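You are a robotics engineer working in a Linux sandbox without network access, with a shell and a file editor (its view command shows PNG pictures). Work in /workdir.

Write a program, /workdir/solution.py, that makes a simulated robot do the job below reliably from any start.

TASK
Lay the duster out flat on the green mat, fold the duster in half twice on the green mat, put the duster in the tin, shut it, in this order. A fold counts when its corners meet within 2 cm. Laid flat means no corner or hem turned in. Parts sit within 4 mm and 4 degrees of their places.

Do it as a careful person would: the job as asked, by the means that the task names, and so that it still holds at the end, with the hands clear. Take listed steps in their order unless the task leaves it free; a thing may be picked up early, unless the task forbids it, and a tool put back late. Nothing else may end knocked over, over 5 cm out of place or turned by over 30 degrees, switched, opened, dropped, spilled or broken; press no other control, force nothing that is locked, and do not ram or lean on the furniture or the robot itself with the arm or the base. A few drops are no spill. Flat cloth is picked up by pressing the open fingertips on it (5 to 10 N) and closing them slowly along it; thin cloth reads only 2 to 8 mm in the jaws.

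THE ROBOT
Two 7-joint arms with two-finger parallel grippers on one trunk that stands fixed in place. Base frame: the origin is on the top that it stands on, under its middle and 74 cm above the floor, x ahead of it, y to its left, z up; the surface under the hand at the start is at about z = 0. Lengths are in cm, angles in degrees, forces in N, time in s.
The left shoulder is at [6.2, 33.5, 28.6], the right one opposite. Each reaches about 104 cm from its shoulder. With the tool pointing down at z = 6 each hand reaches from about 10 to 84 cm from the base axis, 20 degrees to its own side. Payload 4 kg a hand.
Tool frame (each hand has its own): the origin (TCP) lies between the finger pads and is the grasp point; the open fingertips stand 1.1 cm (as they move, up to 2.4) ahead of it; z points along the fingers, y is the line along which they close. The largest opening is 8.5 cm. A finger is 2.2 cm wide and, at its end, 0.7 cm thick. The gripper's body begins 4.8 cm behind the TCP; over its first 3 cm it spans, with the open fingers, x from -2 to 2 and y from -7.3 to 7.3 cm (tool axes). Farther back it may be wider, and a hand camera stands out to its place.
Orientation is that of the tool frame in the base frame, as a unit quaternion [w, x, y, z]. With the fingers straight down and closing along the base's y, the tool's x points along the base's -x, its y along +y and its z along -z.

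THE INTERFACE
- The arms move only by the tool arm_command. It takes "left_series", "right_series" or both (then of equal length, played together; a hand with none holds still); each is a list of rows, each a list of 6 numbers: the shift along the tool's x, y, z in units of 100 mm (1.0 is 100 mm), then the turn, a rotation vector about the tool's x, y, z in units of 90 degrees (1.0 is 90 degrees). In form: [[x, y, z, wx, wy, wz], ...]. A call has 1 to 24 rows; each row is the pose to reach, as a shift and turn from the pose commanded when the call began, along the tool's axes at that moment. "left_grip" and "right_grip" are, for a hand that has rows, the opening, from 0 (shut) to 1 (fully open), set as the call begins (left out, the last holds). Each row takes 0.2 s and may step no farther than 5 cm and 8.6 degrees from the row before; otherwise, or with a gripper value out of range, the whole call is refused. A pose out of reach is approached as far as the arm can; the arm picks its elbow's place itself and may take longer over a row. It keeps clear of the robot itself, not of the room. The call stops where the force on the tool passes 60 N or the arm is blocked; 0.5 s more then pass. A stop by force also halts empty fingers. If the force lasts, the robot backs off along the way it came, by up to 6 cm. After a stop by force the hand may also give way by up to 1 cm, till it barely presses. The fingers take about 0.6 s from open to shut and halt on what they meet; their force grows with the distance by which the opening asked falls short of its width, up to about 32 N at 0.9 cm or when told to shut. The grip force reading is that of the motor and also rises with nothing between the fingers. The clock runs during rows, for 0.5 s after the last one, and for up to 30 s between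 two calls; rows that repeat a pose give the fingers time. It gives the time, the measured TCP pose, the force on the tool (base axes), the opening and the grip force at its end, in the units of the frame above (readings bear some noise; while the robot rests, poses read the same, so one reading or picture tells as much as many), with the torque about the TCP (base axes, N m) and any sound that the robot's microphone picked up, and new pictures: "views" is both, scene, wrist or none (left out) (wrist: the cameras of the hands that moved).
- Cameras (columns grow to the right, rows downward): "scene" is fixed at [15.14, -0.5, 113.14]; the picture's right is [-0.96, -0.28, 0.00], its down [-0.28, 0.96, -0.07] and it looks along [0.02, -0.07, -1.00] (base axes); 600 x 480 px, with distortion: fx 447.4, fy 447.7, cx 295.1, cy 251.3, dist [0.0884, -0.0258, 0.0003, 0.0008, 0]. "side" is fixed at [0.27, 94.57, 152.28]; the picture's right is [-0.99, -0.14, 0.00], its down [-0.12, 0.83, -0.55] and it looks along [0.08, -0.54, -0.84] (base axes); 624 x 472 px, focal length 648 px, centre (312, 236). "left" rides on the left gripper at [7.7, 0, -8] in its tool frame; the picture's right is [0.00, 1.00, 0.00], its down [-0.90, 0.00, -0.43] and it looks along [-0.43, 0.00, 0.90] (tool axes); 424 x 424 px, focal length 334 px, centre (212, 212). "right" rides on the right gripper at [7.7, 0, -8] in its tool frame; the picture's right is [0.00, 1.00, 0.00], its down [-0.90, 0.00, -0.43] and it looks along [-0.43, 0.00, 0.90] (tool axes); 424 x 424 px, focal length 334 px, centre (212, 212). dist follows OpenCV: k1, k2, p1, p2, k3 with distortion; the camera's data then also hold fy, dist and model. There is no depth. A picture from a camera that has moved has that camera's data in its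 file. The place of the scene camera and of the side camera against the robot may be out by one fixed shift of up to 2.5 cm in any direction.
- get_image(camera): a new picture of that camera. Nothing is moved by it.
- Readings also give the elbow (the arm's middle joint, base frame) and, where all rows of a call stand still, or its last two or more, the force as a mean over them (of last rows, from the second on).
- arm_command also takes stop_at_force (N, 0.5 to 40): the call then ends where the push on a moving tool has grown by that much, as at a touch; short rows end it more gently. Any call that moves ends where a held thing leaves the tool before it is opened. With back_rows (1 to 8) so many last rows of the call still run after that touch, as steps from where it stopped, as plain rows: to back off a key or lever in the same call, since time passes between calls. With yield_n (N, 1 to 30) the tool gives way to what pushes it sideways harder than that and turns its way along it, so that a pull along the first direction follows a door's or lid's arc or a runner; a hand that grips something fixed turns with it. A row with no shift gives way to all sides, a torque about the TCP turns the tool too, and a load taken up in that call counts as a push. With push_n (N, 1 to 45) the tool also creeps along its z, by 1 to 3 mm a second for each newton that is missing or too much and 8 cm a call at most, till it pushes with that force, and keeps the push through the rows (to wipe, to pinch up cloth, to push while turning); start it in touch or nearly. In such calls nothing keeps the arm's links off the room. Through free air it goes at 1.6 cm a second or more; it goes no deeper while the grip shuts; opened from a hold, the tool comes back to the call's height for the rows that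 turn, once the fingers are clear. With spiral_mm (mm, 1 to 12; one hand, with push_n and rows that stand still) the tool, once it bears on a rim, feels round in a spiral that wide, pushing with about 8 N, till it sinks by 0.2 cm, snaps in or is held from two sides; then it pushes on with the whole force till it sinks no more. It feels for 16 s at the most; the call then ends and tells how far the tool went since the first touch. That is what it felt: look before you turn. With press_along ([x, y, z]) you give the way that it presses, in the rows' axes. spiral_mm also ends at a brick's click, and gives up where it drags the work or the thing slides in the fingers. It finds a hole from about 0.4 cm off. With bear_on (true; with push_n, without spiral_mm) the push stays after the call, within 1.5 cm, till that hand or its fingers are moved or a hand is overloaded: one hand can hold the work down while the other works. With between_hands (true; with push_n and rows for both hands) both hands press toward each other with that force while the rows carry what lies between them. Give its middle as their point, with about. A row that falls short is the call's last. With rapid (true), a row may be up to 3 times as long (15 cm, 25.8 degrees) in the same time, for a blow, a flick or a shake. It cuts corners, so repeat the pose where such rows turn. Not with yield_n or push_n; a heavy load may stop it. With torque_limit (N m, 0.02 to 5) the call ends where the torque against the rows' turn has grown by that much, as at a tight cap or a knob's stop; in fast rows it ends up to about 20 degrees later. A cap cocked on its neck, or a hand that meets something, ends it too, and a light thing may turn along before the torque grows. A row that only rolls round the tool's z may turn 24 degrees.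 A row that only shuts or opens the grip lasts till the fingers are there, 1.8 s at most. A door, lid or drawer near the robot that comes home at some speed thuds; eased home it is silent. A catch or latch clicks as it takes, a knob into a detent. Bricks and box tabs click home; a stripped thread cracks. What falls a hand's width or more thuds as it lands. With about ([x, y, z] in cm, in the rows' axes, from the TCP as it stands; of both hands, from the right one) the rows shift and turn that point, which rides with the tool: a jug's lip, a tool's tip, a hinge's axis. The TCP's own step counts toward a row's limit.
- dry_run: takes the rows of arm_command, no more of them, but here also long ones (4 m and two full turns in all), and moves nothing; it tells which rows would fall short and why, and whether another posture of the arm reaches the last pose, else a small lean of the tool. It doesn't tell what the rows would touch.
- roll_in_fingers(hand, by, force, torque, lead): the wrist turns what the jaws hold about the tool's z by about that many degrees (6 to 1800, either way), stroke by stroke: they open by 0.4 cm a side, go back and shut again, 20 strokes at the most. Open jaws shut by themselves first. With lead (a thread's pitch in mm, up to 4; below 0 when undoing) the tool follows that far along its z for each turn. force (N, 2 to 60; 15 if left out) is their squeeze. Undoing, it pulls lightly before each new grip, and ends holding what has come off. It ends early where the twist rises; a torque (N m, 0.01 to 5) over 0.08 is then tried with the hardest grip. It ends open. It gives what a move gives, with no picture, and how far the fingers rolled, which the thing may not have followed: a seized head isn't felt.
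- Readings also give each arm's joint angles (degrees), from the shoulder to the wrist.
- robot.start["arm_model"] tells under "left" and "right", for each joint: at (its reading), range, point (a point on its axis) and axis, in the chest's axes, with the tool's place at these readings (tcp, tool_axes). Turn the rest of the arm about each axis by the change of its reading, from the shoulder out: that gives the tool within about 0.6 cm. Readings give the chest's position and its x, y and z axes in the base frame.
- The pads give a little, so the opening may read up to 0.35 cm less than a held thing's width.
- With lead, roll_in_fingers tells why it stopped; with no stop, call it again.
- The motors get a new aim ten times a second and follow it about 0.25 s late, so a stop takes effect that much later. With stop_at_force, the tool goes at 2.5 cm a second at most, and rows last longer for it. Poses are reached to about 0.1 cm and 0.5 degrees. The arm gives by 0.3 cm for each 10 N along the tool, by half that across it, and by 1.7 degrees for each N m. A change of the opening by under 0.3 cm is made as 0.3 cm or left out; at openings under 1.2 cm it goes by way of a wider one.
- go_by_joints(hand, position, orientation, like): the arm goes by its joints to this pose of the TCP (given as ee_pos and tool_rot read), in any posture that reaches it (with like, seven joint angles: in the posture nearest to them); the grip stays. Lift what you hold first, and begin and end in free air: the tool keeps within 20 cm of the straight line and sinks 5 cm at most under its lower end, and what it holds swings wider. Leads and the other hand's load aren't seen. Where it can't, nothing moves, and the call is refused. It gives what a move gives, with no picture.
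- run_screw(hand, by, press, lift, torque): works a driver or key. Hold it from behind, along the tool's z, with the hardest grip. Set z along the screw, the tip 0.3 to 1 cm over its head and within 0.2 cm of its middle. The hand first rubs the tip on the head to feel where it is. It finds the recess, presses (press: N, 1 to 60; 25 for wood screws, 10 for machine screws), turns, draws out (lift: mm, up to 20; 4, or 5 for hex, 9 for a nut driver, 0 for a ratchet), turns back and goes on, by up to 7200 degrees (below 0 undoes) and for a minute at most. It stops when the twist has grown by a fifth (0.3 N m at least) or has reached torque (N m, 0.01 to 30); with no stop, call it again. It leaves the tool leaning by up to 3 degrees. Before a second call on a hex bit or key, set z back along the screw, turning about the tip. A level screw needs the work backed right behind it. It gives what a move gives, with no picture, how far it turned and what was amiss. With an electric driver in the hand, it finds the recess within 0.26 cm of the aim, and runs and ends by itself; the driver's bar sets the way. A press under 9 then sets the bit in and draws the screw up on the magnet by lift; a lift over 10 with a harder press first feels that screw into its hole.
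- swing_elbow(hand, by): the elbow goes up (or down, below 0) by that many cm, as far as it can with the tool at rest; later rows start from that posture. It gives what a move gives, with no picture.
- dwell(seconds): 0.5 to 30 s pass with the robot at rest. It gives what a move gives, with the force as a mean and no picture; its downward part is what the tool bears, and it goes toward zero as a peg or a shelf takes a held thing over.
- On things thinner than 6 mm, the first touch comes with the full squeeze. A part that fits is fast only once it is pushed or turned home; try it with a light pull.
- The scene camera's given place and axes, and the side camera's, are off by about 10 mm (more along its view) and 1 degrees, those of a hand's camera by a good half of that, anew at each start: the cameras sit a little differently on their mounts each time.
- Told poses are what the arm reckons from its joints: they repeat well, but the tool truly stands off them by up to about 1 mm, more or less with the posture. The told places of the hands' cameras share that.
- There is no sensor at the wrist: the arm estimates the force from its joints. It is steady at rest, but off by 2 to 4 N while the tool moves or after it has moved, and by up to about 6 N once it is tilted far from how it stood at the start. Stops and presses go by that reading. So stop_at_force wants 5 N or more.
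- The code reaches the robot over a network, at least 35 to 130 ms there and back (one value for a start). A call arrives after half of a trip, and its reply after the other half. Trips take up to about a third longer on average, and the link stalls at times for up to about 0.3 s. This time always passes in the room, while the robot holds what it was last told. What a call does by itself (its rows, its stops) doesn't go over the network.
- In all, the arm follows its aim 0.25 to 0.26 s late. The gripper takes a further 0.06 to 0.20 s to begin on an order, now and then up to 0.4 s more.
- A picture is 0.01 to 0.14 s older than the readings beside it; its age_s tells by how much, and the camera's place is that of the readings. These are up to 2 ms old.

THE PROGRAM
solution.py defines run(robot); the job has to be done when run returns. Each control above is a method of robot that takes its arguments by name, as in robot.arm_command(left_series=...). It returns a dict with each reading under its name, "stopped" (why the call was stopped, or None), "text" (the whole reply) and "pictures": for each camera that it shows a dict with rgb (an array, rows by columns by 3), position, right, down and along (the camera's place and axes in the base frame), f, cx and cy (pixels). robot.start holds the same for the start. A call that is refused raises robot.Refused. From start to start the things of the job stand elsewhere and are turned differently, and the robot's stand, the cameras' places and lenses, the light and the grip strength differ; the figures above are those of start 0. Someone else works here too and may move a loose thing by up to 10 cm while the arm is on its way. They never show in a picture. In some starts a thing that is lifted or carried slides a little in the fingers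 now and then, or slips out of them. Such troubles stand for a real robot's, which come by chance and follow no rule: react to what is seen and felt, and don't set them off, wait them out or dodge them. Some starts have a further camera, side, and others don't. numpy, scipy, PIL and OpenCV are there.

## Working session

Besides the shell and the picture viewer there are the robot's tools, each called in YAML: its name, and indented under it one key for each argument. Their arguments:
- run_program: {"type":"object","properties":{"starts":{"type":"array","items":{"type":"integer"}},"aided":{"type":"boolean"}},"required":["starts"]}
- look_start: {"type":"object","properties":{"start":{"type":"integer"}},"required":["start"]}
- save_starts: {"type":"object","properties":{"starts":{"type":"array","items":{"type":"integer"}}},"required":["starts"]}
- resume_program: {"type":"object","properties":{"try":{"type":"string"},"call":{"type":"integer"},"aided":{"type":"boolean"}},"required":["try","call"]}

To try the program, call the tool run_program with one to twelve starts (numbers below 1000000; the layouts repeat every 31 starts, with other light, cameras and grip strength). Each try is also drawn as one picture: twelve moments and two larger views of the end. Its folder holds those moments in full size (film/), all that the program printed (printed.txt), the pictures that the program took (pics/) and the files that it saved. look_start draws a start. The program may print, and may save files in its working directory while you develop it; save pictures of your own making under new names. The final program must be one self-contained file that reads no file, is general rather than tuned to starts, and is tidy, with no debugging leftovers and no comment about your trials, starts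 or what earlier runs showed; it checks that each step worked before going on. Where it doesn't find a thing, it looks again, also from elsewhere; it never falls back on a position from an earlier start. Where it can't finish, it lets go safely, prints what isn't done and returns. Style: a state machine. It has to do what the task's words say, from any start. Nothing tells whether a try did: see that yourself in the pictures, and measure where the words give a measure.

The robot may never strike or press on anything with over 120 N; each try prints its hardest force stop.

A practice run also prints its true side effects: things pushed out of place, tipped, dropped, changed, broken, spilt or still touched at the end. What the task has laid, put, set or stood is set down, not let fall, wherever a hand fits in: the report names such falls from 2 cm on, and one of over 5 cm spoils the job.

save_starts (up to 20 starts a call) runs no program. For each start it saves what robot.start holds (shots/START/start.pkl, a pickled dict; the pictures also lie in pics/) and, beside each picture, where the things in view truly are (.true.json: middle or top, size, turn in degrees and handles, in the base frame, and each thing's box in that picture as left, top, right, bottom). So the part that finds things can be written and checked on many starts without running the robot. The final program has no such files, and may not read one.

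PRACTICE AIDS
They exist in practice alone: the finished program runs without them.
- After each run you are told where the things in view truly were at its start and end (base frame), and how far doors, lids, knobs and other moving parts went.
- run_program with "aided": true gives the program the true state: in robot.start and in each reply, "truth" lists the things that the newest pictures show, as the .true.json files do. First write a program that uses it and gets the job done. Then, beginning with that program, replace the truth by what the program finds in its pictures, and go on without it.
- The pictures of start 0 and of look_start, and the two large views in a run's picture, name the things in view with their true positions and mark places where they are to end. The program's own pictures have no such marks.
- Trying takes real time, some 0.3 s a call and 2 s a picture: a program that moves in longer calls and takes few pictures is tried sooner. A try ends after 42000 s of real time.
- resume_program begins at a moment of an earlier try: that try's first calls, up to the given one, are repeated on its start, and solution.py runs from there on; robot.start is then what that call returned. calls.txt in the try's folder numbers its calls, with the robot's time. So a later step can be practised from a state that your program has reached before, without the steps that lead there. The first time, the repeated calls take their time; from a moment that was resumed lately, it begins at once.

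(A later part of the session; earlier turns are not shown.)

```bash
cd /workdir; cat dev/arms.py; cat dev/fold.py; cat dev/flat.py
```

```text
# ---------------------------------------------------------------- arms

MIRROR = {"left": np.ones(7), "right": np.array([-1, 1, -1, 1, -1, 1, -1])}
JOINT_LIMITS = np.array([175, 126, 175, 145, 175, 117, 175])
ELBOW_ROOM = 14.0
SWING_HEIGHT = 16.0


class Trouble(Exception):
    """A step did not go as planned."""


class Arms:
    """Moves both hands through poses given in the base frame."""

    def __init__(self, robot):
        self.robot, self.reading = robot, robot.start
        self.boxes, self.shut = [], dict.fromkeys(HANDS, False)

    def tcp(self, hand):
        w, x, y, z = self.reading[hand + "_tool_rot"]
        return np.array(self.reading[hand + "_ee_pos"], float), Rot.from_quat([x, y, z, w]).as_matrix()

    def width(self, hand):
        return self.reading[hand + "_grip_width"]

    def holds(self, hand):
        """Whether the fingers are shut on something."""
        return self.shut[hand] and self.width(hand) > 0.015

    def force(self, hand):
        return np.array(self.reading[hand + "_wrist_force"], float)

    def angles(self, hand):
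        return self.reading[hand + "_joint angles"] * MIRROR[hand]

    def where(self, hand):
        """The hand's pose, with its yaw counted the way the last joint has turned."""
        place, rot = self.tcp(hand)
        p = pose(place + TCP_TO_TIP * rot[:, 2], place[2] + TCP_TO_TIP * rot[2, 2], 0,
                 np.degrees(np.arccos(np.clip(-rot[2, 2], -1, 1))), heading(-rot[:, 2]))
        p[3] = heading((lean_matrix(p[None])[0].T @ rot)[:, 0])
        p[3] += 360 * np.round((posture(hand, p)[0][0, 6] - self.angles(hand)[6]) / 360)
        return p

    def balls(self, hand):
        return arm_balls(hand, self.where(hand), self.reading[hand + "_elbow"])

    def trace(self, routes, step=3.5, turn=7.5):
        """Evenly spaced poses from where the hands are through their waypoints."""
        ways = {h: [self.where(h)] + list(np.atleast_2d(r)) for h, r in routes.items()}
        legs = max(map(len, ways.values()))
        ways = np.array([w + w[-1:] * (legs - len(w)) for w in ways.values()])
        rows = []
        for a, b in zip(ways.swapaxes(0, 1)[:-1], ways.swapaxes(0, 1)[1:]):
            lean = np.linalg.norm(np.vstack([a, b])[:, 4:], axis=1).max()
            spin = np.linalg.norm((b - a)[:, 3:], axis=1).max() * (1 + lean / 220)
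            shift = np.linalg.norm((b - a)[:, :3], axis=1).max() + TCP_TO_TIP * np.radians(spin) / 2
            n = int(np.ceil(max(shift / step, spin / turn, 1)))
            rows += [a + (b - a) * k / n for k in range(1, n + 1)]
        return dict(zip(routes, np.array(rows).swapaxes(0, 1)))

    def series(self, hand, poses):
        place, rot = self.tcp(hand)
        places, rots = frames(poses)
        turns = Rot.from_matrix(rot.T @ rots).as_rotvec(degrees=True)
        return np.c_[(places - place) @ rot / 10, turns / 90].tolist()

    def play(self, rows, grip=None, views="none", **options):
        """Runs rows of poses, in as many calls as they need; False if a call was stopped."""
        count = len(next(iter(rows.values())))
        self.shut.update({h: opening == 0 for h, opening in (grip or {}).items()})
        for part in np.array_split(np.arange(count), -(-count // 24)):
            call = {h + "_series": self.series(h, r[part]) for h, r in rows.items()}
            call.update({h + "_grip": opening / FULL_OPENING for h, opening in (grip or {}).items()})
            self.reading = self.robot.arm_command(views=views if part[-1] == count - 1 else "none", **call, **options)
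            stopped = self.reading["stopped"] or ""
            self.shut.update({h: False for h in HANDS if "thing left the tool" in stopped and h + " hand" in stopped})
            if stopped or "out of reach" in self.reading["text"]:
                return False
        return True

    def move(self, routes, step=3.5, turn=7.5, **options):
        return self.play(self.trace(routes, step, turn), **options)

    def hold(self, hands, rows, **options):
        return self.play({h: np.tile(self.where(h), (rows, 1)) for h in hands}, **options)

    def margin(self, rows):
        """Smallest gap (cm) along rows of poses; near joint limits count as small gaps."""
        balls = {h: arm_balls(h, rows[h]) if h in rows else self.balls(h) for h in HANDS}
        gaps = [ball_gap(balls["left"], balls["right"])]
        for hand, poses in rows.items():
            gaps += [clearance(hand, poses, self.boxes), 1 + joint_margin(hand, poses) / 3]
        return np.min(gaps, axis=0)

    def steer(self, routes, fixed_end=True, step=2.5):
        """Poses along the routes, with the hands leaned and turned where they lack room."""
        plain = {h: np.vstack([self.where(h), r]) for h, r in self.trace(routes, step, 7.5).items()}
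        rows = dict(plain)
        for mind_other in (False, True):
            for hand in rows:
                other = arm_balls(OTHER[hand], rows[OTHER[hand]]) if OTHER[hand] in rows else self.balls(OTHER[hand])
                if OTHER[hand] in rows and not mind_other:
                    other = None
                if room_for(hand, rows[hand], self.boxes, other)[2:].min(initial=np.inf) < SAFE_GAP - 0.7:
                    rows[hand] = swerve(hand, plain[hand], self.boxes, other, fixed_end)
        return {h: r[1:] for h, r in rows.items()}

    def set_posture(self, hand, p):
        """Takes the arm to pose p with its elbow straight up."""
        place, rot = frames(p)
        angles = posture(hand, p)[0][0] * MIRROR[hand]
        x, y, z, w = Rot.from_matrix(rot[0]).as_quat()
        self.reading = self.robot.go_by_joints(hand=hand, position=place[0].tolist(),
                                               orientation=[float(w), float(x), float(y), float(z)],
                                               like=angles.tolist())

    def touch(self, hand, p, force=5):
        """Lowers a hand toward pose p till it meets something; False if it meets nothing."""
        return not self.move({hand: p}, step=0.5, stop_at_force=force)

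    def press(self, hand, poses, push, **options):
        """Runs rows of poses with the hand pushing straight down."""
        return self.play({hand: np.array(poses)}, push_n=float(np.clip(push, 2, 40)),
                         press_along=(-self.tcp(hand)[1][2]).tolist(), **options)

    def bear_on(self, hand, p, opening, push):
        """Sets the fingertips on what lies at pose p; gives the force reading that stands for no push."""
        self.move({hand: [p + 4 * UP, p + UP]}, step=2.5, grip={hand: opening})
        zero = np.clip(self.force(hand)[2], -1, 4)
        self.touch(hand, p - 1.6 * UP)
        self.press(hand, [self.where(hand)] * 2, zero + push)
        return zero

    def pinch(self, hand, p, opening, push, inward=None, ledge=0.0):
        """Presses the open fingertips down at pose p and closes them along what they stand on.

        If inward is given, the finger on that side pins the layers and the other pushes their edges up to it.
        To keep that finger lower by the ledge of a thick fold, the hand tilts more and more as the jaws close.
        """
        def close(width, force, shift):
            here = self.where(hand)
            tilt = max(np.degrees(ledge / (max(width, 1.4) + FINGER)) + here[4:] @ across, 0) if ledge else 0
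            self.press(hand, [here + np.r_[shift, 0, 0, -tilt * across]] * 3, zero + force, grip={hand: width})

        zero, across, stages = self.bear_on(hand, p, opening, push), np.zeros(2), 1
        if inward is not None:
            across, stages = unit(inward), round((opening - 1.4) / 0.7)
        if ledge:
            close(opening, push, 0.25 * across)
        for width in np.linspace(opening, 1.4, stages + 1)[1:]:
            close(width, push, across * (opening - 1.4) / stages / 2)
        close(0.5, 4, 0.3 * across)
        close(0, 3, 0.15 * unit(p[3]))
        self.hold([hand], 1)
        self.move({hand: self.where(hand) + 0.6 * UP})
        return self.holds(hand)

    def glide(self, routes, fixed_end=True, step=3.5, **options):
        """Moves along routes with the hands leaned as they need; a way without room is refused."""
        rows = self.trace(self.steer(routes, fixed_end, step), 4.4, 7.9)
        if self.margin(rows)[2:].min(initial=np.inf) < -1.0:
            raise Trouble("there is no room for the arms")
        return self.play(rows, **options)

    def strain(self, hand, poses):
        """Whether the elbow would come near a wall along poses, and whether it would stray from being straight up."""
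        angles, elbows = foresee(hand, self.angles(hand), poses)
        _, lift, roll, *_ = angles[-1]
        return (min(box.gap(elbows).min() for box in self.boxes) < ELBOW_ROOM,
                abs(roll) > np.clip(25 + 1.5 * lift, 25, 70) or (abs(angles) > JOINT_LIMITS - 2).any())

    def swing(self, hand, goal, **options):
        """Takes an empty hand to a pose by the arm's joints, which sets the elbow straight again."""
        def room(stops):
            centres, radii = swept_balls(hand, np.vstack([self.angles(hand), posture(hand, stops)[0]]))
            gaps = [(box.gap(centres) - radii).min() for box in self.boxes]
            return min(2.0, *gaps, *room_for(hand, stops, self.boxes, self.balls(OTHER[hand]))[:-1])

        start = self.where(hand)
        if start[2] < SWING_HEIGHT - 1:
            self.glide({hand: start + UP * (SWING_HEIGHT - start[2])}, fixed_end=False)
        end = goal + UP * max(SWING_HEIGHT - goal[2], 0)
        middle = (self.where(hand) + end) / 2
        stops = max([[end]] + [[middle + pose((x, 0), z, 0), end] for z in (4, 14) for x in (0, 8, -8)], key=room)
        if room(stops) < 0:
            return False
        try:
            for stop in stops:
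                self.set_posture(hand, stop)
        except self.robot.Refused:
            return False
        return self.glide({hand: goal}, **options)

    def way(self, hand, goal, height=11.0):
        """Rows from a hand to a pose, over what stands on the table and round the robot."""
        start = self.where(hand)
        near = dist(start[:2], goal[:2]) < 7
        rise, drop = (p + UP * max(0 if near else height - p[2], 0) for p in (start, goal))
        middle, best = (rise + drop) / 2, None
        for x, y, z in ((0, 0, 0), (10, 0, 6), (20, 0, 8), (10, -12, 6), (10, 12, 6), (0, 0, 16)):
            route = [rise, middle + [x, y, z, 0, 0, 0], drop, goal]
            route = [b for a, b in zip([start] + route, route) if dist(a, b) > 0.01] or [goal]
            rows = self.trace(self.steer({hand: route}, step=4.0), 4.4, 7.9)
            gaps = self.margin(rows)
            merit = gaps[1:].min(initial=SAFE_GAP) - min(gaps[0], gaps[-1], SAFE_GAP)
            if best is None or merit > best[0]:
                best = merit, rows if gaps[1:].min(initial=SAFE_GAP) > -1.0 else None
            if merit > -1.2:
                break
        return best[1]

    def travel(self, hand, goal, **options):
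        """Takes an empty hand to a pose."""
        rows = self.way(hand, goal)
        if rows and not any(self.strain(hand, rows[hand])) and self.play(rows, **options):
            return
        if not self.swing(hand, goal, **options):
            rows = self.way(hand, goal)
            if not rows or self.strain(hand, rows[hand])[0] or not self.play(rows, **options):
                raise Trouble(f"the {hand} hand does not get through")


# ---------------------------------------------------------------- folding

# Distance before the end, height and lean of the hands while they lay the hanging halves down.
DRAPE_PATH = ((19.7, 15, 15), (18.4, 12.9, 15), (14.4, 11.7, 15), (10, 9.4, 17), (5, 5.3, 21), (0, 1.0, 25))
# Where the hands end that, against the mat's middle.
DRAPE_END = np.array([15.0, -1.9])
# Share of the way, height as a share of it, and tilt of the hand that takes one end of the strip over to the other.
FLIP_PATH = ((0.03, 0.12, -39), (0.18, 0.3, -25), (0.5, 0.41, -5), (0.75, 0.35, 8), (0.95, 0.2, 12), (1, 0.05, 13))
# Distance, height and tilt of the open hand that then strokes the end down and leaves.
FLIP_STROKE = ((-0.5, 2.0, 8), (1.0, 1.7, 2), (3.8, 1.5, 0), (3.8, 5, 0), (0, 12, 0))
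# How far from the crease that hand holds the end, and how far short of the other end it lets go.
FLIP_ASIDE, FLIP_SHORT = 9.3, 4.8


def fold_sheet(hands, outline, tips):
    """Lifts the duster along its middle line, turns it by a quarter and lays the hanging halves down together."""
    mat = hands.scene.mat
    corners = np.array([tip.place for tip in tips])
    near, *_, far = sorted((corners + np.roll(corners, 1, 0)) / 2, key=lambda middle: middle @ unit(mat.yaw))
    along = heading(far - near)
    near, far = (outline.rim_toward((near + far) / 2, along + turn) for turn in (180, 0))
    later = {hand: [(mat.at(*DRAPE_END + [0, side * SIDE / 2]), mat.yaw + 90 - along)] for hand, side in zip(HANDS, (1, -1))}
    pair = Pair(hands, {"right": Tip(near, along, 0), "left": Tip(far, along + 180, 0)}, dict.fromkeys(HANDS, AT_HEM), later)
    pair.take(outline)
    pair.go([(pair.middle, 15, pair.along, 0), (mat.at(*DRAPE_END - [9, 0]), 15, mat.yaw + 50, -5)])
    pair.go([(mat.at(*DRAPE_END - [before, 0]), z, mat.yaw + 90, -lean) for before, z, lean in DRAPE_PATH], step=2.0)
    pair.release()
    hands.scene.duster = mat.at(*DRAPE_END - [5, 0])


def straighten_strip(spreader, outline, strip):
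    """Draws out the end of the strip's crease that falls shortest."""
    ends = [(outline.farthest(strip.yaw + turn).place, strip.at(*strip.size * [side, -1] / 2), strip.yaw + turn + 180)
            for side, turn in ((1, -45), (-1, -135))]
    place, corner, inward = max(ends, key=lambda end: dist(*end[:2]))
    spreader.tug(outline, Tip(place, inward, 0), corner - place, curl=0.5)


def fold_strip(hands, outline, strip):
    """Takes the right end of the once folded duster over onto its left end."""
    arms, way = hands.arms, strip.yaw
    near = hands.scoop(outline, strip, FLIP_ASIDE)
    start, end = near + SCOOP_DEPTH * unit(way), outline.rim_toward(near + FOLDED * unit(way), way) - FLIP_SHORT * unit(way)
    route = [edge_on(start + share * (end - start), 1.1 + z * dist(start, end), way, 0.3, tilt) for share, z, tilt in FLIP_PATH]
    hands.make_sure(arms.move({"right": route}, step=1.5, turn=5), "right")
    arms.hold(["right"], 3, grip={"right": 3.4})
    arms.move({"right": [edge_on(end + d * unit(way), z, way, 3.4, tilt) for d, z, tilt in FLIP_STROKE]}, step=1.2)
    hands.scene.duster = strip.centre + SIDE / 4 * unit(way)


# ---------------------------------------------------------------- laying flat

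POSTS = (((6, 33), 4.7), ((0, 0), 5.4), ((6, -33), 4.7))
# The edge that the fingers hold ends so far ahead of them.
FLOP = 4.5
# Distance before the end and height of the hands on their way down; the lower hem first skims the table.
LAY_PATH = ((32, 30), (31, 24.8), (26, 23.2), (21, 20), (15, 15), (8, 9), (2.5, 4.2), (0, 2.0))
# Places against the mat's middle, each with the height at which hanging cloth passes it.
DRAG_PATH = (((6, -22), 38), ((9, -10), 25), ((15, 1), 13), ((16.7, 15), 4.5))


def spare(sheet, mat):
    """How far (cm) a sheet lies inside the mat and off the robot's feet."""
    feet = [sheet.outside(np.array(centre)) - radius for centre, radius in POSTS]
    return min(0.5 - mat.outside(sheet.corners()).max(), *feet)


def resting_place(sheet, mat):
    """The place on the mat that has room for a sheet and takes the least turning."""
    def cost(v):
        room = min(spare(Rect(v[:2], v[2], sheet.size), mat), 1.5)
        return ((v[2] - sheet.yaw) / 40)**2 + dist(v[:2], sheet.centre) / 200 - room

    starts = [np.r_[mat.centre, sheet.yaw + turn] for turn in (-30, 0, 30)]
    fits = [minimize(cost, v, method="Nelder-Mead", options={"initial_simplex": v + np.eye(4, 3) * 3, "xatol": 0.05})
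            for v in starts]
    v = min(fits, key=lambda fit: fit.fun).x
    return Rect(v[:2], v[2], sheet.size)


class Spreader:
    """Opens the duster and places it on the mat."""

    def __init__(self, hands):
        self.hands, self.arms, self.scene = hands, hands.arms, hands.scene

    def trail(self, hand, inward, hanging):
        """Draws the cloth that one hand holds over the mat, so that it trails behind and opens."""
        start = self.arms.where(hand)
        route, place, facing = [start + UP * max((38 if hanging else 4) - start[2], 0)], start[:2], inward
        for spot, z in DRAG_PATH[0 if hanging else 1:]:
            spot = self.scene.mat.at(*spot)
            facing = nearest(heading(place - spot) if len(route) > hanging else self.scene.mat.yaw - 105, facing)
            yaw = start[3] + facing - inward
            route.append(pose(spot, z if hanging else 4.5, yaw + roll_excess(hand, spot, yaw)))
            place = spot
        self.hands.carry({hand: route + [route[-1] + pose(3.5 * unit(facing), -3.3, 0)]})
        self.arms.hold([hand], 2, grip={hand: 3.0})
        self.hands.lift(hand)

    def drag(self, outline, attempt):
        """Takes the duster by one point and trails it: flat where it lies before the mat, else hanging."""
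        mat, tin = self.scene.mat, self.scene.tin
        way = unit(mat.yaw + 75)
        tips = outline.tips + [outline.farthest(heading(way) + turn) for turn in (0, -90, 180, 90)]
        hanging = attempt > 1 or (outline.centre - mat.centre) @ way > -15 or tin.outside(outline.rim).min() < 0.5
        if tin.outside(outline.centre) < 0:
            tips = [Tip(tin.centre - ON_TOP.depth * unit(tin.yaw), tin.yaw, 0)]
            self.scene.mind(self.scene.lid)
        plans = []
        for tip in tips:
            later = [(mat.at(*DRAG_PATH[-1][0]), nearest(mat.yaw - 97 - tip.inward, 0))]
            hand, p, cost = self.hands.nearer_hand(tip, ON_TOP, later, "left")
            plans.append((cost - 3 * tip.quality - (0 if hanging else tip.place @ way), hand, p, tip))
        plans.sort(key=lambda plan: plan[0])
        _, hand, p, tip = plans[attempt % 2 if hanging and len(plans) > 1 else 0]
        self.scene.park(OTHER[hand])
        self.hands.take(hand, p, tip, ON_TOP, outline)
        self.trail(hand, tip.inward, hanging)
        self.scene.mind(tin, self.scene.lid)
        self.scene.duster = mat.at(11, -2)

    def plan_lay(self, outline, gentle, skip):
        """A pair of tips to lift the duster by: the best but for skip, or None if there is none."""
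        tips = outline.tips + [outline.farthest(direction) for direction in range(0, 360, 45)]
        lines = []
        for right, left in product(tips, repeat=2):
            line = left.place - right.place
            along, length = nearest(heading(line), 45), np.linalg.norm(line)
            if 12 < length < SIDE + 2 and -55 < along < 130:
                side = np.sign(cross(line, outline.centre - right.place))
                askew = nearest(np.array([right.inward - side * 45, left.inward - side * 135]), along) - along
                merit = (right.quality + 0.1) * (left.quality + 0.1) * np.exp(-askew @ askew / 60**2)
                whole_hem = 0.15 + np.exp(-((outline.between(right.place, left.place) - HEM) / 2.2)**2)
                merit *= whole_hem * min(length / SIDE, 1)**2 * (1 if side > 0 else 0.4)
                lines.append((merit, along, {"left": left, "right": right}))
        plans = []
        for merit, along, tips in sorted(lines, key=lambda line: -line[0])[:8]:
            pinches, later, sheet = {}, {}, self.laying_place()
            for hand, side in zip(HANDS, (1, -1)):
                off = nearest(along + 90 + side * 90 - tips[hand].inward, 0)
                square = tips[hand].quality > 0.3 and 15 < abs(off) < 85 and not gentle
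                pinches[hand] = AT_CORNER._replace(askew=45 * np.sign(off)) if square else ON_TOP._replace(askew=off)
                later[hand] = [(sheet.at(side * (12.8 - pinches[hand].aside), SIDE / 2), sheet.yaw - along + off - pinches[hand].askew)]
            pair = Pair(self.hands, tips, pinches, later)
            if pair.cost < 14:
                plans.append((merit * np.exp(-pair.cost / 8), pair))
        return sorted(plans, key=lambda plan: -plan[0])[skip % len(plans)][1] if plans else None

    def laying_place(self):
        """Where both hands have room to lay the duster down: over the mat's far edge."""
        return Rect(self.scene.mat.at(8, -3.5), self.scene.mat.yaw + 14, SIDE)

    def lay(self, outline, pair):
        """Lifts the duster by two tips till it hangs, stretches it and trails it down."""
        sheet, along = self.laying_place(), pair.along
        pair.take(outline)
        taut = SIDE - 0.8 - sum(pinch.aside for pinch in pair.pinches.values())
        pair.span = min(pair.span, taut - 4)
        pair.go([(pair.middle, 5, pair.along, 0)])
        for hand in HANDS:
            pair.yaws[hand] += nearest(along - pair.tips[hand].inward - pair.pinches[hand].askew, 0, 180) + pair.along - along
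        stops = [(sheet.at(0, SIDE / 2 - FLOP - before), z, sheet.yaw, 0) for before, z in LAY_PATH]
        pair.go([(pair.middle, 20, pair.along, 0), (sheet.at(2, -12), 34, sheet.yaw, 0)])
        pair.stretch(taut)
        pair.go(stops[:1])
        pair.go(stops[1:], step=1.8)
        pair.release(5.0)
        self.scene.duster = sheet.centre

    def tug(self, outline, tip, shift, turn=0.0, curl=0.0, depth=PRESSING.depth):
        """Slides a tip along under the pressing fingertips, then strokes outward over what curls up there."""
        arms, end = self.arms, tip.place + shift + depth * unit(tip.inward + turn)
        hand, p, _ = self.hands.nearer_hand(tip, PRESSING._replace(depth=depth), [(end, turn)], "right")
        self.scene.park(OTHER[hand])
        self.hands.compare(self.hands.hover(hand, p, PRESSING.opening), outline)
        push = arms.bear_on(hand, p, PRESSING.opening, PRESSING.push) + PRESSING.push
        rows = arms.steer({hand: turned(arms.where(hand), end, turn)}, fixed_end=False)
        arms.press(hand, arms.trace(rows, 0.9, 6)[hand], push)
        if curl:
            raised = arms.where(hand) + 0.75 * UP
            stroke = arms.trace({hand: [raised, raised - pose((depth + curl) * unit(tip.inward), 0, 0)]}, 0.9)
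            arms.play({hand: stroke[hand][:1 + np.cumprod(arms.margin(stroke)[1:] > 0.8).sum()]})
        self.hands.lift(hand)
        self.scene.duster = outline.centre + shift / 2

    def smooth(self, outline, sheet, tips, skip):
        """Draws the duster out where it falls shortest, at a corner or at the middle of a side.

        A ridge or a curl is drawn out at its own end. What is tucked under unrolls when the other end is drawn away.
        """
        plain = np.array([tip.quality for tip in tips])
        plain = np.r_[plain, (plain + np.roll(plain, 1)) / 2]
        tips = tips + [Tip(outline.rim_toward(outline.centre, way), way + 180, 0) for way in sheet.yaw + np.arange(0, 360, 90)]
        short = np.repeat([DIAGONAL, SIDE], 4) / 2 - [dist(tip.place, outline.centre) for tip in tips]
        opposite = [2, 3, 0, 1, 6, 7, 4, 5]
        across = short + short[opposite]
        tucked = (across > 2.8) & (np.minimum(plain, plain[opposite]) < 0.5)
        costs = [self.hands.nearer_hand(tip, PRESSING, (), "right")[2] / 4 + 0.3 * unit(tip.inward)[1] for tip in tips]
        k = np.argsort(costs - across - np.where(tucked, 2 * plain, short / 2))[skip % len(tips)]
        unrolling = tucked[k] and plain[k] > plain[opposite[k]]
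        pull, curl = (across[k] + 1.5, 0) if unrolling else (across[k], np.clip(across[k], 0.5, 3))
        self.tug(outline, tips[k], -pull * unit(tips[k].inward), curl=curl)

    def rub_out(self, outline, tip, corner, again):
        """Unrolls a tip that falls short of its corner: rubs it inward, then draws it out by the freed tip."""
        short, way = max(dist(tip.place, corner), 1.2), unit(tip.inward)
        self.tug(outline, tip, (1.3 + 1.2 * short) * way, depth=0.8 if again else 1.3 + short)
        outline = self.scene.find_duster()
        freed = outline.rim_toward(tip.place + (4 + 2 * short) * way, tip.inward + 180)
        self.tug(outline, Tip(freed, tip.inward, 0), corner - 0.3 * way - freed, depth=1.2)

    def place(self, outline, sheet, tips):
        """Slides the flat duster wholly onto the mat, by the corner that has the longest way out."""
        goal = resting_place(sheet, self.scene.mat)
        shifts = goal.corners() - [tip.place for tip in tips]
        k = np.argmin([shift @ unit(tip.inward) - np.linalg.norm(shift) / 2 for shift, tip in zip(shifts, tips)])
        self.tug(outline, tips[k], shifts[k], goal.yaw - sheet.yaw)
```

```bash
cd /workdir; cat dev/s15.py; cat dev/x3.py; cat dev/spy.py; python3 t19.py 050 2>&1 | cut -c1-200 | head -70
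```

```text
LIMIT.update(t=900,real=5200)
watch(None,'straighten_strip',True); watch(Spreader,'rub_out',True); watch(Job,'start_over',True); watch(None,'top_layer_lag')
_even=even_out
def even_out(spreader,sight,way):
    global PRESSING
    n=startno()%3; keep=PRESSING
    PRESSING=PRESSING._replace(push=(5.0,3.0,5.0)[n],opening=(0.6,0.6,3.0)[n]); note('>> E',PRESSING.push,PRESSING.opening)
    try: return _even(spreader,sight,way)
    finally: PRESSING=keep
if os.environ.get('V')=='2':
    _lag=top_layer_lag
    def top_layer_lag(*a): _lag(*a); return 2.0,0.1
    def run(robot):
        job=begin(robot); job.find_things(); job.make_room(); job.scene.duster=np.array([24,15.]); job.fold_twice(); job.scene.duster=np.array([24,22.])
        job.robot._r.poly=Rect((24.7,22),0,14.2).corners(); job.put_back(); job.stow(); print(job.check_tin()); print(job.check_tin())

def _shut(self): raise Enough
Job.shut=_shut

import os, sys, traceback, builtins
ROBOT=None; VIEWS=not os.environ.get('V')
def startno(): return int(os.getcwd().split('start')[-1])
def note(*a): ROBOT.note(*a)
def print(*a): builtins.print(*a); note('PRINT',*a)
def fmt(v):
    if isinstance(v,Rect): return f'R({v.centre.round(2).tolist()} {v.yaw:.1f} {v.size.round(1).tolist()} t{v.top:.1f})'
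    if isinstance(v,Tip): return f'Tip({v.place.round(1).tolist()} {v.inward:.0f} q{v.quality:.2f})'
    if isinstance(v,Outline): return f'Outline(a{v.area/784:.3f} open{v.open.mean() if len(v.open) else 0:.2f} {fmt(v.tips)})'
    if isinstance(v,Pair): return f'Pair(c{v.cost:.1f} along{v.along:.0f} {fmt(v.tips)} {fmt(v.poses)})'
    if isinstance(v,np.ndarray): return str(v.round(1).tolist())
    if isinstance(v,(list,tuple)): return '['+' '.join(fmt(x) for x in v)+']'
    if isinstance(v,dict): return '{'+' '.join(f'{k}:{fmt(x)}' for k,x in v.items())+'}'
    if isinstance(v,(float,np.floating)): return f'{v:.2f}'
    if isinstance(v,(str,int,bool,np.bool_,type(None))): return str(v)
    return '.'
def watch(owner,name,before=False):
    f=globals()[name] if owner is None else getattr(owner,name)
    def g(*a,**k):
        if before: note('>>',name,fmt([x for x in a if not isinstance(x,Outline)]))
        r=f(*a,**k)
        if not before: note('==',name,fmt([x for x in a if not isinstance(x,Outline)]),'->',fmt(r))
        return r
    if owner is None: globals()[name]=g
    else: setattr(owner,name,staticmethod(g) if isinstance(owner.__dict__[name],staticmethod) else g)
_play=Arms.play
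def play(self,rows,*a,**k):
    m=self.margin(rows)
    if len(m)>6 or m.min()<1: self.robot.note('  margin',m.min().round(1),'at',m.argmin(),'of',len(m),{h:np.round(r[-1]).tolist() for h,r in rows.items()})
    if m.min()<0.5 and os.environ.get('V'):
        for i in range(len(m)):
            if m[i]<0.5: builtins.print(self.robot.n+1,i,m[i].round(1),[(h[0],rows[h][i].round().astype(int).tolist(),float(clearance(h,rows[h][i],self.boxes).round(1)[0]),int(joint_margin(h,rows[h][i])[0])) for h in rows])
    if (len(rows)==2 or LIMIT.get('look') and self.holds(next(iter(rows)))) and not a and 'views' not in k and 'push_n' not in k and VIEWS: k['views']='both'
    return _play(self,rows,*a,**k)
Arms.play=play
def dump(job,state):
    sc=job.scene
    _pk.dump(dict(state=state,gains=job.eyes.gains,fixes=job.eyes.fixes,shut=job.arms.shut,duster=sc.duster,
        rects={k:getattr(sc,k) and vars(getattr(sc,k)) for k in('mat','tin','lid')},
        home=job.tin_home and vars(job.tin_home),job={k:v for k,v in vars(job).items() if isinstance(v,(int,bool))}),open(f'state{job.robot.n:03d}.pk','wb'))
def load(job,path):
    d=_pk.load(open(path,'rb')); sc=job.scene
    job.eyes.gains,job.eyes.fixes,job.arms.shut,sc.duster=d['gains'],d['fixes'],d['shut'],d['duster']
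    for k,v in d['rects'].items(): setattr(sc,k,v and Rect(**v))
    vars(job).update(d['job']); job.tin_home=d['home'] and Rect(**d['home']); sc.mind(sc.tin,sc.lid); dump(job,d['state']); return d['state']
class Enough(BaseException): pass
LIMIT=dict(t=900,real=4500)
def staged(name):
    f=getattr(Job,name)
    def g(self):
        if self.arms.reading['time']-self.robot.start['time']>LIMIT['t'] or _tm.time()-self.robot.t0>LIMIT['real']: raise Enough
        note('STATE',name,'after call',self.robot.n,'t',self.arms.reading['time']); dump(self,name)
        if os.environ.get('V'): builtins.print('STATE',name,self.robot.n,self.arms.reading['time'])
        return f(self)
    setattr(Job,name,g)
for _n in LEFT_TO_DO: staged(_n)
for _o,_n in ((Outline,'misfit'),(Outline,'flaws'),(Outline,'differs'),(Scene,'follow'),(Scene,'find_duster'),(Spreader,'plan_lay'),(Hands,'hover'),(Arms,'pinch'),
              (None,'free_place'),(None,'lies_in_tin'),(None,'put_lid_on'),(Scene,'find_knob'),(None,'knob_in'),(None,'resting_place')): watch(_o,_n)
for _o,_n in ((Spreader,'drag'),(Spreader,'lay'),(Spreader,'tug'),(Spreader,'smooth'),(Spreader,'place'),(Spreader,'trail'),(Pair,'take'),(Pair,'stretch'),(Pair,'release'),(Hands,'take'),(Hands,'scoop'),(None,'move_tin'),(None,'take_lid_off'),(Job,'let_go')): watch(_o,_n,True)
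def begin(robot):
    global ROBOT
    ROBOT=Spy(robot); return Job(ROBOT)
def guarded(f,*a):
    try: f(*a)
    except Enough: print('ENOUGH')
    except Exception: print(traceback.format_exc())
def run(robot): guarded(begin(robot).run)


import pickle as _pk, time as _tm
class Spy:
    def __init__(s,r):
        s._r=r; s.start=r.start; s.Refused=r.Refused; s.n=0; s.t0=_tm.time(); s.f=open('log.txt','w'); s.truth={}; s._keep(r.start)
    def note(s,*a): s.f.write(' '.join(map(str,a))+'\n'); s.f.flush()
    def _keep(s,r):
        for t in r.get('truth',[]) or []: s.truth[t['name']]=t if 'centre' in t else s.truth.get(t['name'],t)
        if r.get('pictures'):
            d=dict(r); d['pictures']={c:dict(p,rgb=cv2.imencode('.png',p['rgb'])[1]) for c,p in r['pictures'].items()}
            _pk.dump(d,open(f'r{s.n:03d}.pkl','wb'))
            for t in r.get('truth',[]) or []:
                if t['name'][:3]=='tin' and 'centre' in t: s.note('    B',t['name'],t['centre'],t['yaw'],t['tilt'])
                if t['name']=='duster': s.note('    T',t['own_corners'],'top',t['top_z'],'open',t['lies_open'],{k:v for k,v in t.items() if k not in('name','own_corners','top_z','lies_open','corners','box','centre')} or '')
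    def __getattr__(s,name):
        def f(**k):
            s.n+=1
            try: r=getattr(s._r,name)(**k)
            except s.Refused as e: s.note(s.n,name,'REFUSED',e); raise
            o={a:b for a,b in k.items() if not a.endswith('series') and a not in('press_along','orientation','like') and b!='none'}
            s.note(s.n,name[:4],f"t={r.get('time')} real={_tm.time()-s.t0:.0f}",o,(r.get('stopped') or '')[:110], r['text'][:300] if name=='dry_run' else [l for l in r['text'].split('\n') if 'reach' in l or not l.startswith(('time','left','right','chest')) and 'stopped' not in l] or '')
            for h in HANDS:
                if (h+'_series' in k or k.get('hand')==h) and h+'_ee_pos' in r:
                    s.note('   ',h[0],r[h+'_ee_pos'],'F',r[h+'_wrist_force'],*(('M',r[h+'_wrist_torque']) if 'push_n' in k else ()),'w',r[h+'_grip_width'],r[h+'_finger_force'],'q',[round(x) for x in r[h+'_joint angles']],'e',[round(x) for x in r[h+'_elbow']])
            s._keep(r)
            return r
        return f
406              f1 [ 0.0  0.0][ 0.0  0.0] | fol 1.3 [ 0.3 -0.7][ 0.5 -0.3][-0.1 -0.1] z1.0 | tin 18.1 [ 1.9 -0.9][ 16.8   1.9][ 10.3   5.6] at[-7.9  6.3]
407              f1 [ 0.0 -0.1][ 0.0  0.0] | fol 1.2 [ 0.6 -0.1][ 0.6  0.8][ 0.1 -0.3] z1.0 | tin 2.6 [ 0.1 -1.5][ 0.9  0.9][ 0.0  0.4] at[-7.7  5.5] | tin 2.5 [ 0.1 -1.4][ 0.9  0.9][ 0.1  0.4] at[-7.
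408              f1 [ 0.1  0.1][ 0.1 -0.1] | fol 1.3 [-0.1 -0.6][-0.3  0.0][ 0.1 -0.2] z1.1 | tin 3.4 [-1.9 -2.6][-1.3 -1.2][ 0.1  0.2] at[-5.4  8.1] | tin 2.7 [-2.1 -1.2][-1.3 -0.0][ 0.2  0.0] at[-4.
410              f1 [ 0.3  0.1][ 0.1  0.0] | fol 0.8 [ 0.0 -0.4][ 0.6  0.0][-0.1 -0.4] z0.3 | tin 2.5 [-0.9 -2.2][ 0.2 -0.3][-1.8 -1.8] at[-7.0  7.6] | tin 2.6 [-1.1 -1.2][ 0.3 -0.0][-1.9 -0.9] at[-5.
411              f1 [ 0.2 -0.7][ 0.0 -0.3] | fol 4.0 [ 0.0 -1.6][ 2.8  0.9][-0.2 -1.5] z1.3
412              f1 [ 0.3 -0.2][ 0.0 -0.4] | fol 0.9 [ 0.1 -0.2][ 0.1  0.6][ 0.0 -0.3] z0.8 | tin 3.3 [-0.8 -2.0][ 0.7  0.9][-0.0  0.3] at[-7.2  6.1] | tin 2.9 [-1.1 -1.8][ 0.6  0.2][-0.1  0.2] at[-6.
413              f1 [ 0.3 -0.1][ 0.1 -0.3] | fol 1.6 [-0.1 -0.8][-0.1 -0.1][ 0.0 -0.4] z1.4 | tin 3.8 [-1.2 -3.5][-0.8 -2.4][ 0.1  0.1] at[-5.6  8.9] | tin 3.2 [-3.1 -0.6][-2.6  0.0][-1.3  0.1] at[-3.
414              f1 [ 0.0  0.3][ 0.3 -0.3] | fol 0.9 [-0.2 -0.4][ 0.0  0.0][ 0.0 -0.5] z0.8 | tin 4.4 [-2.8 -3.4][-2.5 -3.2][-2.4 -3.3] at[-4.7  8.5]
415              f1 [ 0.1 -0.3][ 0.1 -0.2] | fol 1.0 [-0.1 -0.8][ 0.0  0.1][ 0.0 -0.4] z0.6 | tin 15.2 [-2.7 -4.9][ 9.8  2.9][ 4.2  4.1] at[-5.9  8.9]
416              f1 [ 0.3 -0.5][ 0.1 -0.3] | fol 1.5 [-0.2 -0.2][-0.4  0.5][ 0.0 -0.4] z1.5 | tin 2.4 [-0.7 -1.9][-0.1 -0.2][-0.0  0.1] at[-7.0  6.9] | tin 2.3 [-0.8 -1.8][-0.3 -0.2][-0.0  0.2] at[-6.
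417              f1 [ 0.1 -0.2][-0.1 -0.2] | fol 1.4 [-0.4 -0.7][-0.2  0.1][ 0.0 -0.3] z1.1 | tin 19.1 [-2.2 -5.4][ 13.8   4.5][ 10.7   5.3] at[-6.6  7.6]
421              f1 [ 0.2 -0.2][ 0.1 -0.2] | fol 1.9 [ 0.9 -0.1][ 0.5  0.8][ 0.0 -0.3] z1.7 | tin 2.8 [-0.2 -2.1][-0.1 -0.7][-0.0  0.1] at[-6.3  7.9] | tin 2.7 [-0.2 -1.9][-0.2 -0.5][ 0.1  0.0] at[-6.
```

```bash
cd /workdir; cat t19.py; for r in 039 040 044 047 048 049; do echo == $r; python3 t19.py $r 2>&1 | sed 's/  */ /g; s/f1 [^|]*|//' | cut -c1-150; done
```

```text
# corner offsets (against the mean of the two lowest layers) per stage
import sys,glob,re,ast,numpy as np
np.set_printoptions(precision=1,suppress=True,floatmode='fixed',sign=' ')
for d in sorted(glob.glob(f'runs/{sys.argv[1]}_start*'),key=lambda s:int(s.split('start')[-1])):
    st=None; out=[]; order=None; pend=False; S=''; yaw=None
    for l in open(d+'/log.txt'):
        if l.startswith('STATE'): st=l.split()[1]; pend=True
        if l.startswith('>> V aside') and not S: S=l.split()[3]+'/'+l.split()[5]
        if l.startswith('>> S'): S+=' '+l[3:].strip()
        if l.startswith('    B tin ['): tin=np.array(ast.literal_eval(l[l.index('['):l.index(']')+1])); ty=float(l.split(']')[1].split()[0])
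        if l.startswith('    T'):
            T=np.array(ast.literal_eval(l[6:l.index(' top')]))
            if st=='fold_once' and order is None and T[:,0].max()>25: pass
            if st=='spread' or (st=='fold_once' and False): F=T
            if pend and st=='fold_twice':
                near=np.argsort(T[:,1])[:2]; far=np.argsort(T[:,1])[2:]
                o=[*near[np.argsort(T[near,2]-1e-3*T[near,0])],*far[np.argsort(T[far,2]-1e-3*T[far,0])][::-1]]
                order=o; out.append('f1 '+str((T[o[1]]-T[o[0]])[:2])+str((T[o[2]]-T[o[3]])[:2])); pend=False
            if pend and st in('check_folds','check_tin') and order:
                pend=False; P=T[order]; D=np.linalg.norm(P[:,None]-P,axis=-1).max(); R=P-P[3]
                if st=='check_tin':
                    c=P[:,:2].mean(0)-tin[:2]; a=np.degrees(np.arctan2(c[1],c[0]))-135; a=ty+90*round((a-ty)/90); a=np.radians(a)
                    R[:,:2]=R[:,:2]@np.array([[np.cos(a),-np.sin(a)],[np.sin(a),np.cos(a)]]); b=(P[3,:2]-tin[:2])@np.array([[np.cos(a),-np.sin(a)],[np.sin(a),np.cos(a)]])
                out.append(f'{st[6:9]} {D:.1f} '+''.join(str(r[:2]) for r in R[:3])+(f' z{R[:3,2].max():.1f}' if st!='check_tin' else ' at'+str(b)))
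    print(d[14:].ljust(3),S.ljust(12),' | '.join(out))
== 039
0 10.0/0.21 S0  fol 2.4 [-1.3 1.6][-0.3 2.4][-0.5 0.6] z0.6 | tin 2.5 [-1.4 1.3][-0.2 2.5][-0.6 0.8] at[-5.8 4.0]
3 10.0/0.25 S2  fol 2.5 [-0.6 0.2][ 0.8 1.7][-0.2 -0.6] z0.2 | tin 7.4 [-4.1 4.6][-2.7 6.9][-2.9 3.9] at[-0.9 -2.1]
6 10.0/0.25 S0  fol 2.3 [-0.5 1.5][ 0.6 2.2][ 0.0 0.2] z0.4 | tin 1.6 [-1.6 -0.2][-0.7 1.1][-0.7 -0.3] at[-7.3 5.0]
7 9.0/0.21 S2  fol 2.5 [-0.8 0.7][ 0.6 2.1][-0.2 -0.3] z0.2 | tin 3.8 [-1.5 2.1][-0.2 3.8][-0.1 0.9] at[-4.3 1.1]
8 9.0/0.25 S0  fol 2.1 [-0.8 0.6][ 0.5 1.4][ 0.1 -0.6] z0.7 | tin 3.4 [-3.3 -0.9][-1.5 0.3][-2.0 -1.5] at[-4.5 5.3]
9 9.0/0.25 S2  fol 2.4 [-0.3 0.3][ 1.0 1.8][-0.1 -0.3] z0.2 | tin 7.1 [-5.4 4.6][-4.3 5.6][-4.6 4.1] at[-0.3 -3.0]
10 9.0/0.21 S0  fol 2.7 [-0.1 0.9][ 0.9 2.2][ 0.1 -0.4] z0.5 | tin 3.2 [-0.3 1.0][ 0.7 2.3][-0.5 -0.7] at[-8.1 4.0]
12 10.0/0.25 S0  fol 2.3 [-0.6 0.2][ 0.8 1.7][ 0.0 -0.5] z0.2 | tin 2.5 [-0.5 0.5][ 0.7 1.9][-0.2 -0.5] at[-6.7 4.8]
13 10.0/0.21 S2  fol 2.6 [-0.8 -0.2][ 0.7 1.9][ 0.1 -0.5] z0.2
14 9.0/0.25 S2  fol 2.8 [-0.7 0.9][ 0.9 2.2][-0.1 -0.4] z0.4 | tin 4.3 [-1.7 2.7][ 0.1 4.3][-0.1 1.4] at[-3.8 2.1]
18 10.0/0.25 S2  fol 2.4 [-0.4 0.9][ 0.7 1.9][-0.1 -0.4] z0.8 | tin 4.3 [-1.0 2.9][ 0.0 4.3][ 0.3 1.4] at[-3.9 1.9]
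26 9.0/0.25 S0  fol 3.9 [ 2.0 3.4][ 2.3 0.7][ 0.1 0.3] z0.2 | tin 4.6 [ 2.2 3.7][ 3.1 3.3][ 0.1 0.6] at[-8.3 3.7]
== 040
125 10.0/0.5 S0  fol 3.0 [ 0.8 2.6][ 1.7 2.5][ 0.4 0.0] z1.0 | tin 17.0 [-0.1 -1.1][ 3.9 4.5][ 15.4 5.9] at[-7.4 8.0]
126 10.0/0.5 S1  fol 2.4 [ 0.2 0.9][ 2.1 1.1][ 0.0 1.2] z0.2 | tin 2.5 [-1.5 -2.0][-0.4 -1.9][-1.5 0.3] at[-6.1 7.5]
128 10.0/0.5 S0  fol 1.8 [ 1.5 -0.1][ 1.1 0.2][ 0.1 0.9] z0.8 | tin 2.6 [ 0.6 -1.3][ 0.4 -1.1][ 0.2 1.3] at[-6.9 6.7] | tin 2.6 [ 0.6 -1.3][ 0.4 -1.1]
129 10.0/0.5 S1  fol 2.2 [-1.0 -0.5][ 0.6 0.9][-0.3 -0.6] z0.4 | tin 2.4 [-0.9 -0.3][ 0.9 1.2][-0.3 -0.5] at[-6.6 4.9]
135 10.0/0.5 S0  fol 2.2 [-0.7 -0.9][ 0.9 0.5][-0.2 -0.6] z0.7 | tin 2.6 [-1.1 -0.8][ 0.7 1.0][-0.5 0.3] at[-7.1 6.1]
139 
140 10.0/0.5 S0  fol 2.9 [ 2.5 1.1][ 1.6 1.1][ 0.0 0.7] z0.9 | tin 2.4 [ 1.5 0.2][ 1.8 1.5][-0.1 1.3] at[-5.0 4.4]
141 10.0/0.5 S1  fol 2.1 [-0.6 -0.9][ 1.0 0.4][-0.1 -0.6] z0.5 | tin 3.2 [-1.3 -2.8][ 0.6 -1.1][-0.9 -1.8] at[-6.6 7.5] | tin 3.2 [-1.3 -2.8][ 0.6 -1.
143 10.0/0.5 S0  fol 2.7 [-1.1 -0.7][ 1.0 0.9][-0.3 -0.8] z0.8 | tin 3.0 [-1.0 -2.1][ 1.2 -0.1][-0.4 -0.8] at[-6.5 7.0] | tin 3.0 [-1.0 -2.1][ 1.2 -0.
144 10.0/0.5 S1  fol 3.1 [-1.9 -1.4][ 0.5 0.6][-0.1 -0.5] z0.3 | tin 3.0 [-1.8 -1.6][ 0.4 0.4][-0.3 -0.3] at[-6.5 6.1] | tin 3.0 [-1.8 -1.6][ 0.4 0.4]
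145 10.0/0.5 S0  fol 2.5 [-1.3 -0.4][ 0.7 1.0][-0.2 -0.6] z0.6
146 10.0/0.5 S1  fol 2.0 [-0.7 -0.1][ 0.8 1.0][ 0.1 0.1] z0.8 | tin 2.3 [-0.9 -0.7][ 1.0 0.6][-0.3 0.0] at[-5.7 7.7] | tin 2.3 [-0.9 -0.7][ 1.0 0.6][-
== 044
155 8.0/4.8 S0  fol 2.2 [-1.4 0.0][-1.8 1.2][-1.5 0.6] z1.5 | tin 1.4 [-0.7 -0.7][-0.4 0.6][-0.8 0.4] at[-5.9 7.3]
157 9.0/4.8 S0  fol 1.2 [-0.5 -0.7][-0.1 0.4][ 0.0 -0.5] z0.9 | tin 2.6 [ 0.6 0.3][ 0.9 1.0][-0.5 -1.1] at[-8.4 5.5]
158 8.0/4.8 S1  fol 1.3 [ 0.5 -0.9][ 0.6 0.3][-0.1 -0.3] z1.0 | tin 1.5 [ 0.3 -1.1][ 0.9 0.3][-0.3 -0.1] at[-7.1 7.5]
160 9.0/4.8 S1  fol 1.0 [-0.1 0.0][-0.2 -0.9][ 0.0 -0.3] z0.5 | tin 1.4 [ 0.2 0.1][-0.4 -1.1][-0.1 0.1] at[-6.9 7.5]
161 8.0/4.8 S0  fol 2.3 [-0.9 1.3][-0.9 2.1][-1.3 1.1] z0.8 | tin 3.3 [ 0.2 1.4][ 0.1 1.7][-2.2 -0.6] at[-6.2 4.9]
162 9.0/4.8 S0  fol 2.1 [ 0.0 -0.9][ 1.9 0.1][-0.1 -0.4] z0.3 | tin 2.1 [-0.4 -2.0][ 0.9 -0.5][-0.2 -0.0] at[-7.0 5.9]
163 8.0/4.8 S1  fol 1.4 [ 0.5 -0.4][ 0.3 0.1][ 0.1 -0.5] z1.2 | tin 1.3 [ 0.2 -0.9][ 0.1 -0.5][ 0.0 -0.4] at[-6.9 6.9] | tin 1.3 [ 0.2 -0.9][ 0.1 -0.5
165 9.0/4.8 S1  fol 1.1 [ 0.1 -0.4][ 0.4 0.4][ 0.2 -0.3] z1.0 | tin 1.3 [ 0.5 -0.8][ 1.0 0.4][ 0.2 0.2] at[-8.3 6.8] | tin 1.3 [ 0.4 -0.9][ 1.0 0.3][ 
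167 8.0/4.8 S0  fol 3.3 [ 0.8 -1.0][ 2.4 0.6][-0.3 -1.2] z0.9 | tin 2.6 [ 1.4 -1.7][ 2.6 -0.1][ 0.3 -1.3] at[-7.2 6.6]
169 9.0/4.8 S0  fol 1.4 [-0.3 -0.1][ 0.1 0.7][ 0.0 -0.4] z1.1 | tin 2.9 [ 0.4 0.4][ 0.9 1.3][-0.9 -0.8] at[-7.2 5.0]
173 8.0/4.8 S1  fol 1.7 [ 0.4 -0.3][ 0.4 0.6][ 0.0 -0.3] z1.6 | tin 2.5 [-0.8 -1.2][-0.7 -1.1][-1.4 -2.1] at[-7.3 5.9]
181 9.0/4.8 S1  fol 4.0 [ 1.3 -1.0][ 3.5 0.5][-0.1 -1.1] z0.9 | tin 3.4 [-0.1 -2.2][ 1.5 -0.8][-1.5 -2.5] at[-6.1 7.3]
== 047
314 9.0/4.8 S0  fol 1.2 [-0.4 -0.9][ 0.0 0.2][ 0.1 -0.1] z0.4 | tin 2.0 [-0.2 -1.4][ 0.7 0.4][ 0.0 0.0] at[-7.2 6.8]
319 9.0/4.8  fol 1.3 [-0.8 -0.7][-1.1 0.2][-0.2 0.0] z0.7
321 9.0/4.8  fol 2.4 [-1.9 -1.4][-1.0 0.3][-0.8 -0.6] z0.3
323 9.0/4.8  fol 2.2 [-1.8 -1.2][-1.0 -0.5][ 0.0 -0.2] z0.3
326 9.0/4.8  fol 2.8 [-1.0 -0.8][ 1.6 0.1][ 0.1 -0.1] z0.7
333 
334 9.0/4.8  fol 1.5 [-1.0 -0.4][-0.7 0.9][-0.1 -0.5] z0.2
335 9.0/4.8  fol 2.3 [-1.8 -1.3][-1.5 -0.7][ 0.1 -0.1] z0.5
337 9.0/4.8  fol 5.1 [ 1.6 -4.6][-0.9 -1.8][-0.1 -0.4] z1.4
338 9.0/4.8  fol 2.0 [-1.0 -1.1][ 0.4 -0.1][ 0.0 -0.1] z1.4
339 9.0/4.8 S0  fol 1.3 [ 0.0 -0.6][ 0.1 0.5][ 0.0 -0.4] z1.2 | tin 4.8 [-2.2 -3.6][ 0.0 0.7][ 0.0 0.1] at[-6.7 6.1]
340 9.0/4.8  fol 2.0 [-0.8 0.0][-1.6 -1.2][ 0.0 -0.2] z0.7
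== 048
341 9.0/4.8 S0  fol 1.2 [ 0.5 0.3][ 0.3 0.9][-0.1 -0.2] z0.8 | tin 2.4 [-1.4 -1.9][-1.2 -0.5][-1.8 -0.9] at[-6.0 7.3] | tin 2.4 [-1.4 -1.9][-1.1 -0.5]
342 9.0/4.8  fol 4.9 [ 1.5 2.2][ 2.6 3.6][-0.3 -0.3] z0.2
343 9.0/4.8 S0  fol 0.8 [ 0.1 0.1][-0.2 -0.6][ 0.0 -0.4] z0.5 | tin 2.2 [ 0.5 -0.6][-0.4 -2.1][-0.3 0.0] at[-6.6 7.8]
344 9.0/4.8 S0  fol 0.9 [ 0.2 0.4][ 0.0 0.7][ 0.1 -0.2] z0.6 | tin 3.5 [-1.6 -3.0][-0.3 -0.4][-1.5 -1.2] at[-6.7 6.4]
347 9.0/4.8 S0  fol 2.2 [-1.0 1.4][-1.0 2.0][-1.4 1.2] z0.4 | tin 3.2 [-0.4 2.1][-0.4 2.7][-2.4 0.3] at[-6.4 3.7]
348 9.0/4.8 S0  fol 1.2 [-0.2 -1.0][ 0.7 -0.2][ 0.1 -0.5] z0.4 | tin 1.3 [ 0.4 -1.0][ 0.8 0.2][-0.1 -0.2] at[-6.8 6.5]
350 9.0/4.8  fol 4.0 [ 3.4 1.9][ 2.7 2.7][ 0.0 -0.1] z0.2
353 9.0/4.8  fol 1.9 [ 1.3 0.4][ 1.2 1.3][ 0.1 -0.2] z0.4
356 9.0/4.8  fol 4.6 [ 2.4 2.2][ 2.8 3.6][ 0.2 2.0] z0.7
363 9.0/4.8 S0  fol 1.5 [ 0.3 -0.9][-0.3 -0.1][ 0.0 -0.5] z1.2 | tin 1.5 [ 0.9 -0.5][ 0.5 0.4][-0.1 0.1] at[-7.2 6.6] | tin 1.5 [ 0.9 -0.5][ 0.5 0.4][
364 9.0/4.8 S0  fol 1.0 [-0.3 0.0][-0.2 0.6][ 0.1 -0.3] z0.8 | tin 3.3 [-1.3 -1.9][-1.1 -1.0][-2.4 -2.3] at[-5.7 7.6]
368 9.0/4.8 S0  fol 0.9 [ 0.0 -0.7][-0.2 0.0][ 0.0 -0.3] z0.6 | tin 2.3 [-0.1 -2.2][ 0.8 -0.8][-0.6 -0.9] at[-6.5 8.3] | tin 2.3 [-0.0 -2.2][ 0.8 -0.8
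== 049
372 9.3/4.8 f1 [ 0.3 -0.1][ 0.0 0.0]
377 9.3/4.8 S 0.5  fol 1.0 [-0.3 -0.8][ 0.1 0.1][-0.1 -0.3] z0.4
378 9.3/4.8 S 0.5  fol 1.7 [-0.9 0.0][-1.1 0.8][-1.3 0.1] z1.0
380 9.3/4.8 S 0.5  fol 1.3 [ 0.3 -0.7][ 0.1 -0.1][ 0.2 -0.4] z1.0
382 9.3/4.8 f1 [ 0.1 0.1][-0.1 -0.3]
386 9.3/4.8  fol 4.0 [-3.2 -0.5][-3.9 -0.6][-0.1 0.1] z1.1
389 9.3/4.8 S 0.5  fol 0.9 [ 0.1 -0.1][-0.4 0.3][ 0.0 -0.3] z0.9
390 9.3/4.8 S 0.5  fol 1.3 [-0.2 -0.1][ 0.0 0.6][ 0.0 -0.3] z1.3
391 9.3/4.8 S 0.5  fol 1.3 [ 0.3 -0.3][ 0.2 0.2][-0.1 -0.4] z1.2
392 9.3/4.8  fol 1.9 [-0.3 -0.8][ 0.8 0.7][-0.2 -0.3] z1.5
393 9.3/4.8 S 0.5  fol 1.1 [ 0.2 -0.5][ 0.1 0.2][ 0.1 -0.3] z1.0
398 9.3/4.8 S 0.5  fol 1.1 [ 0.0 -0.6][ 0.0 0.1][ 0.0 -0.2] z0.9
```

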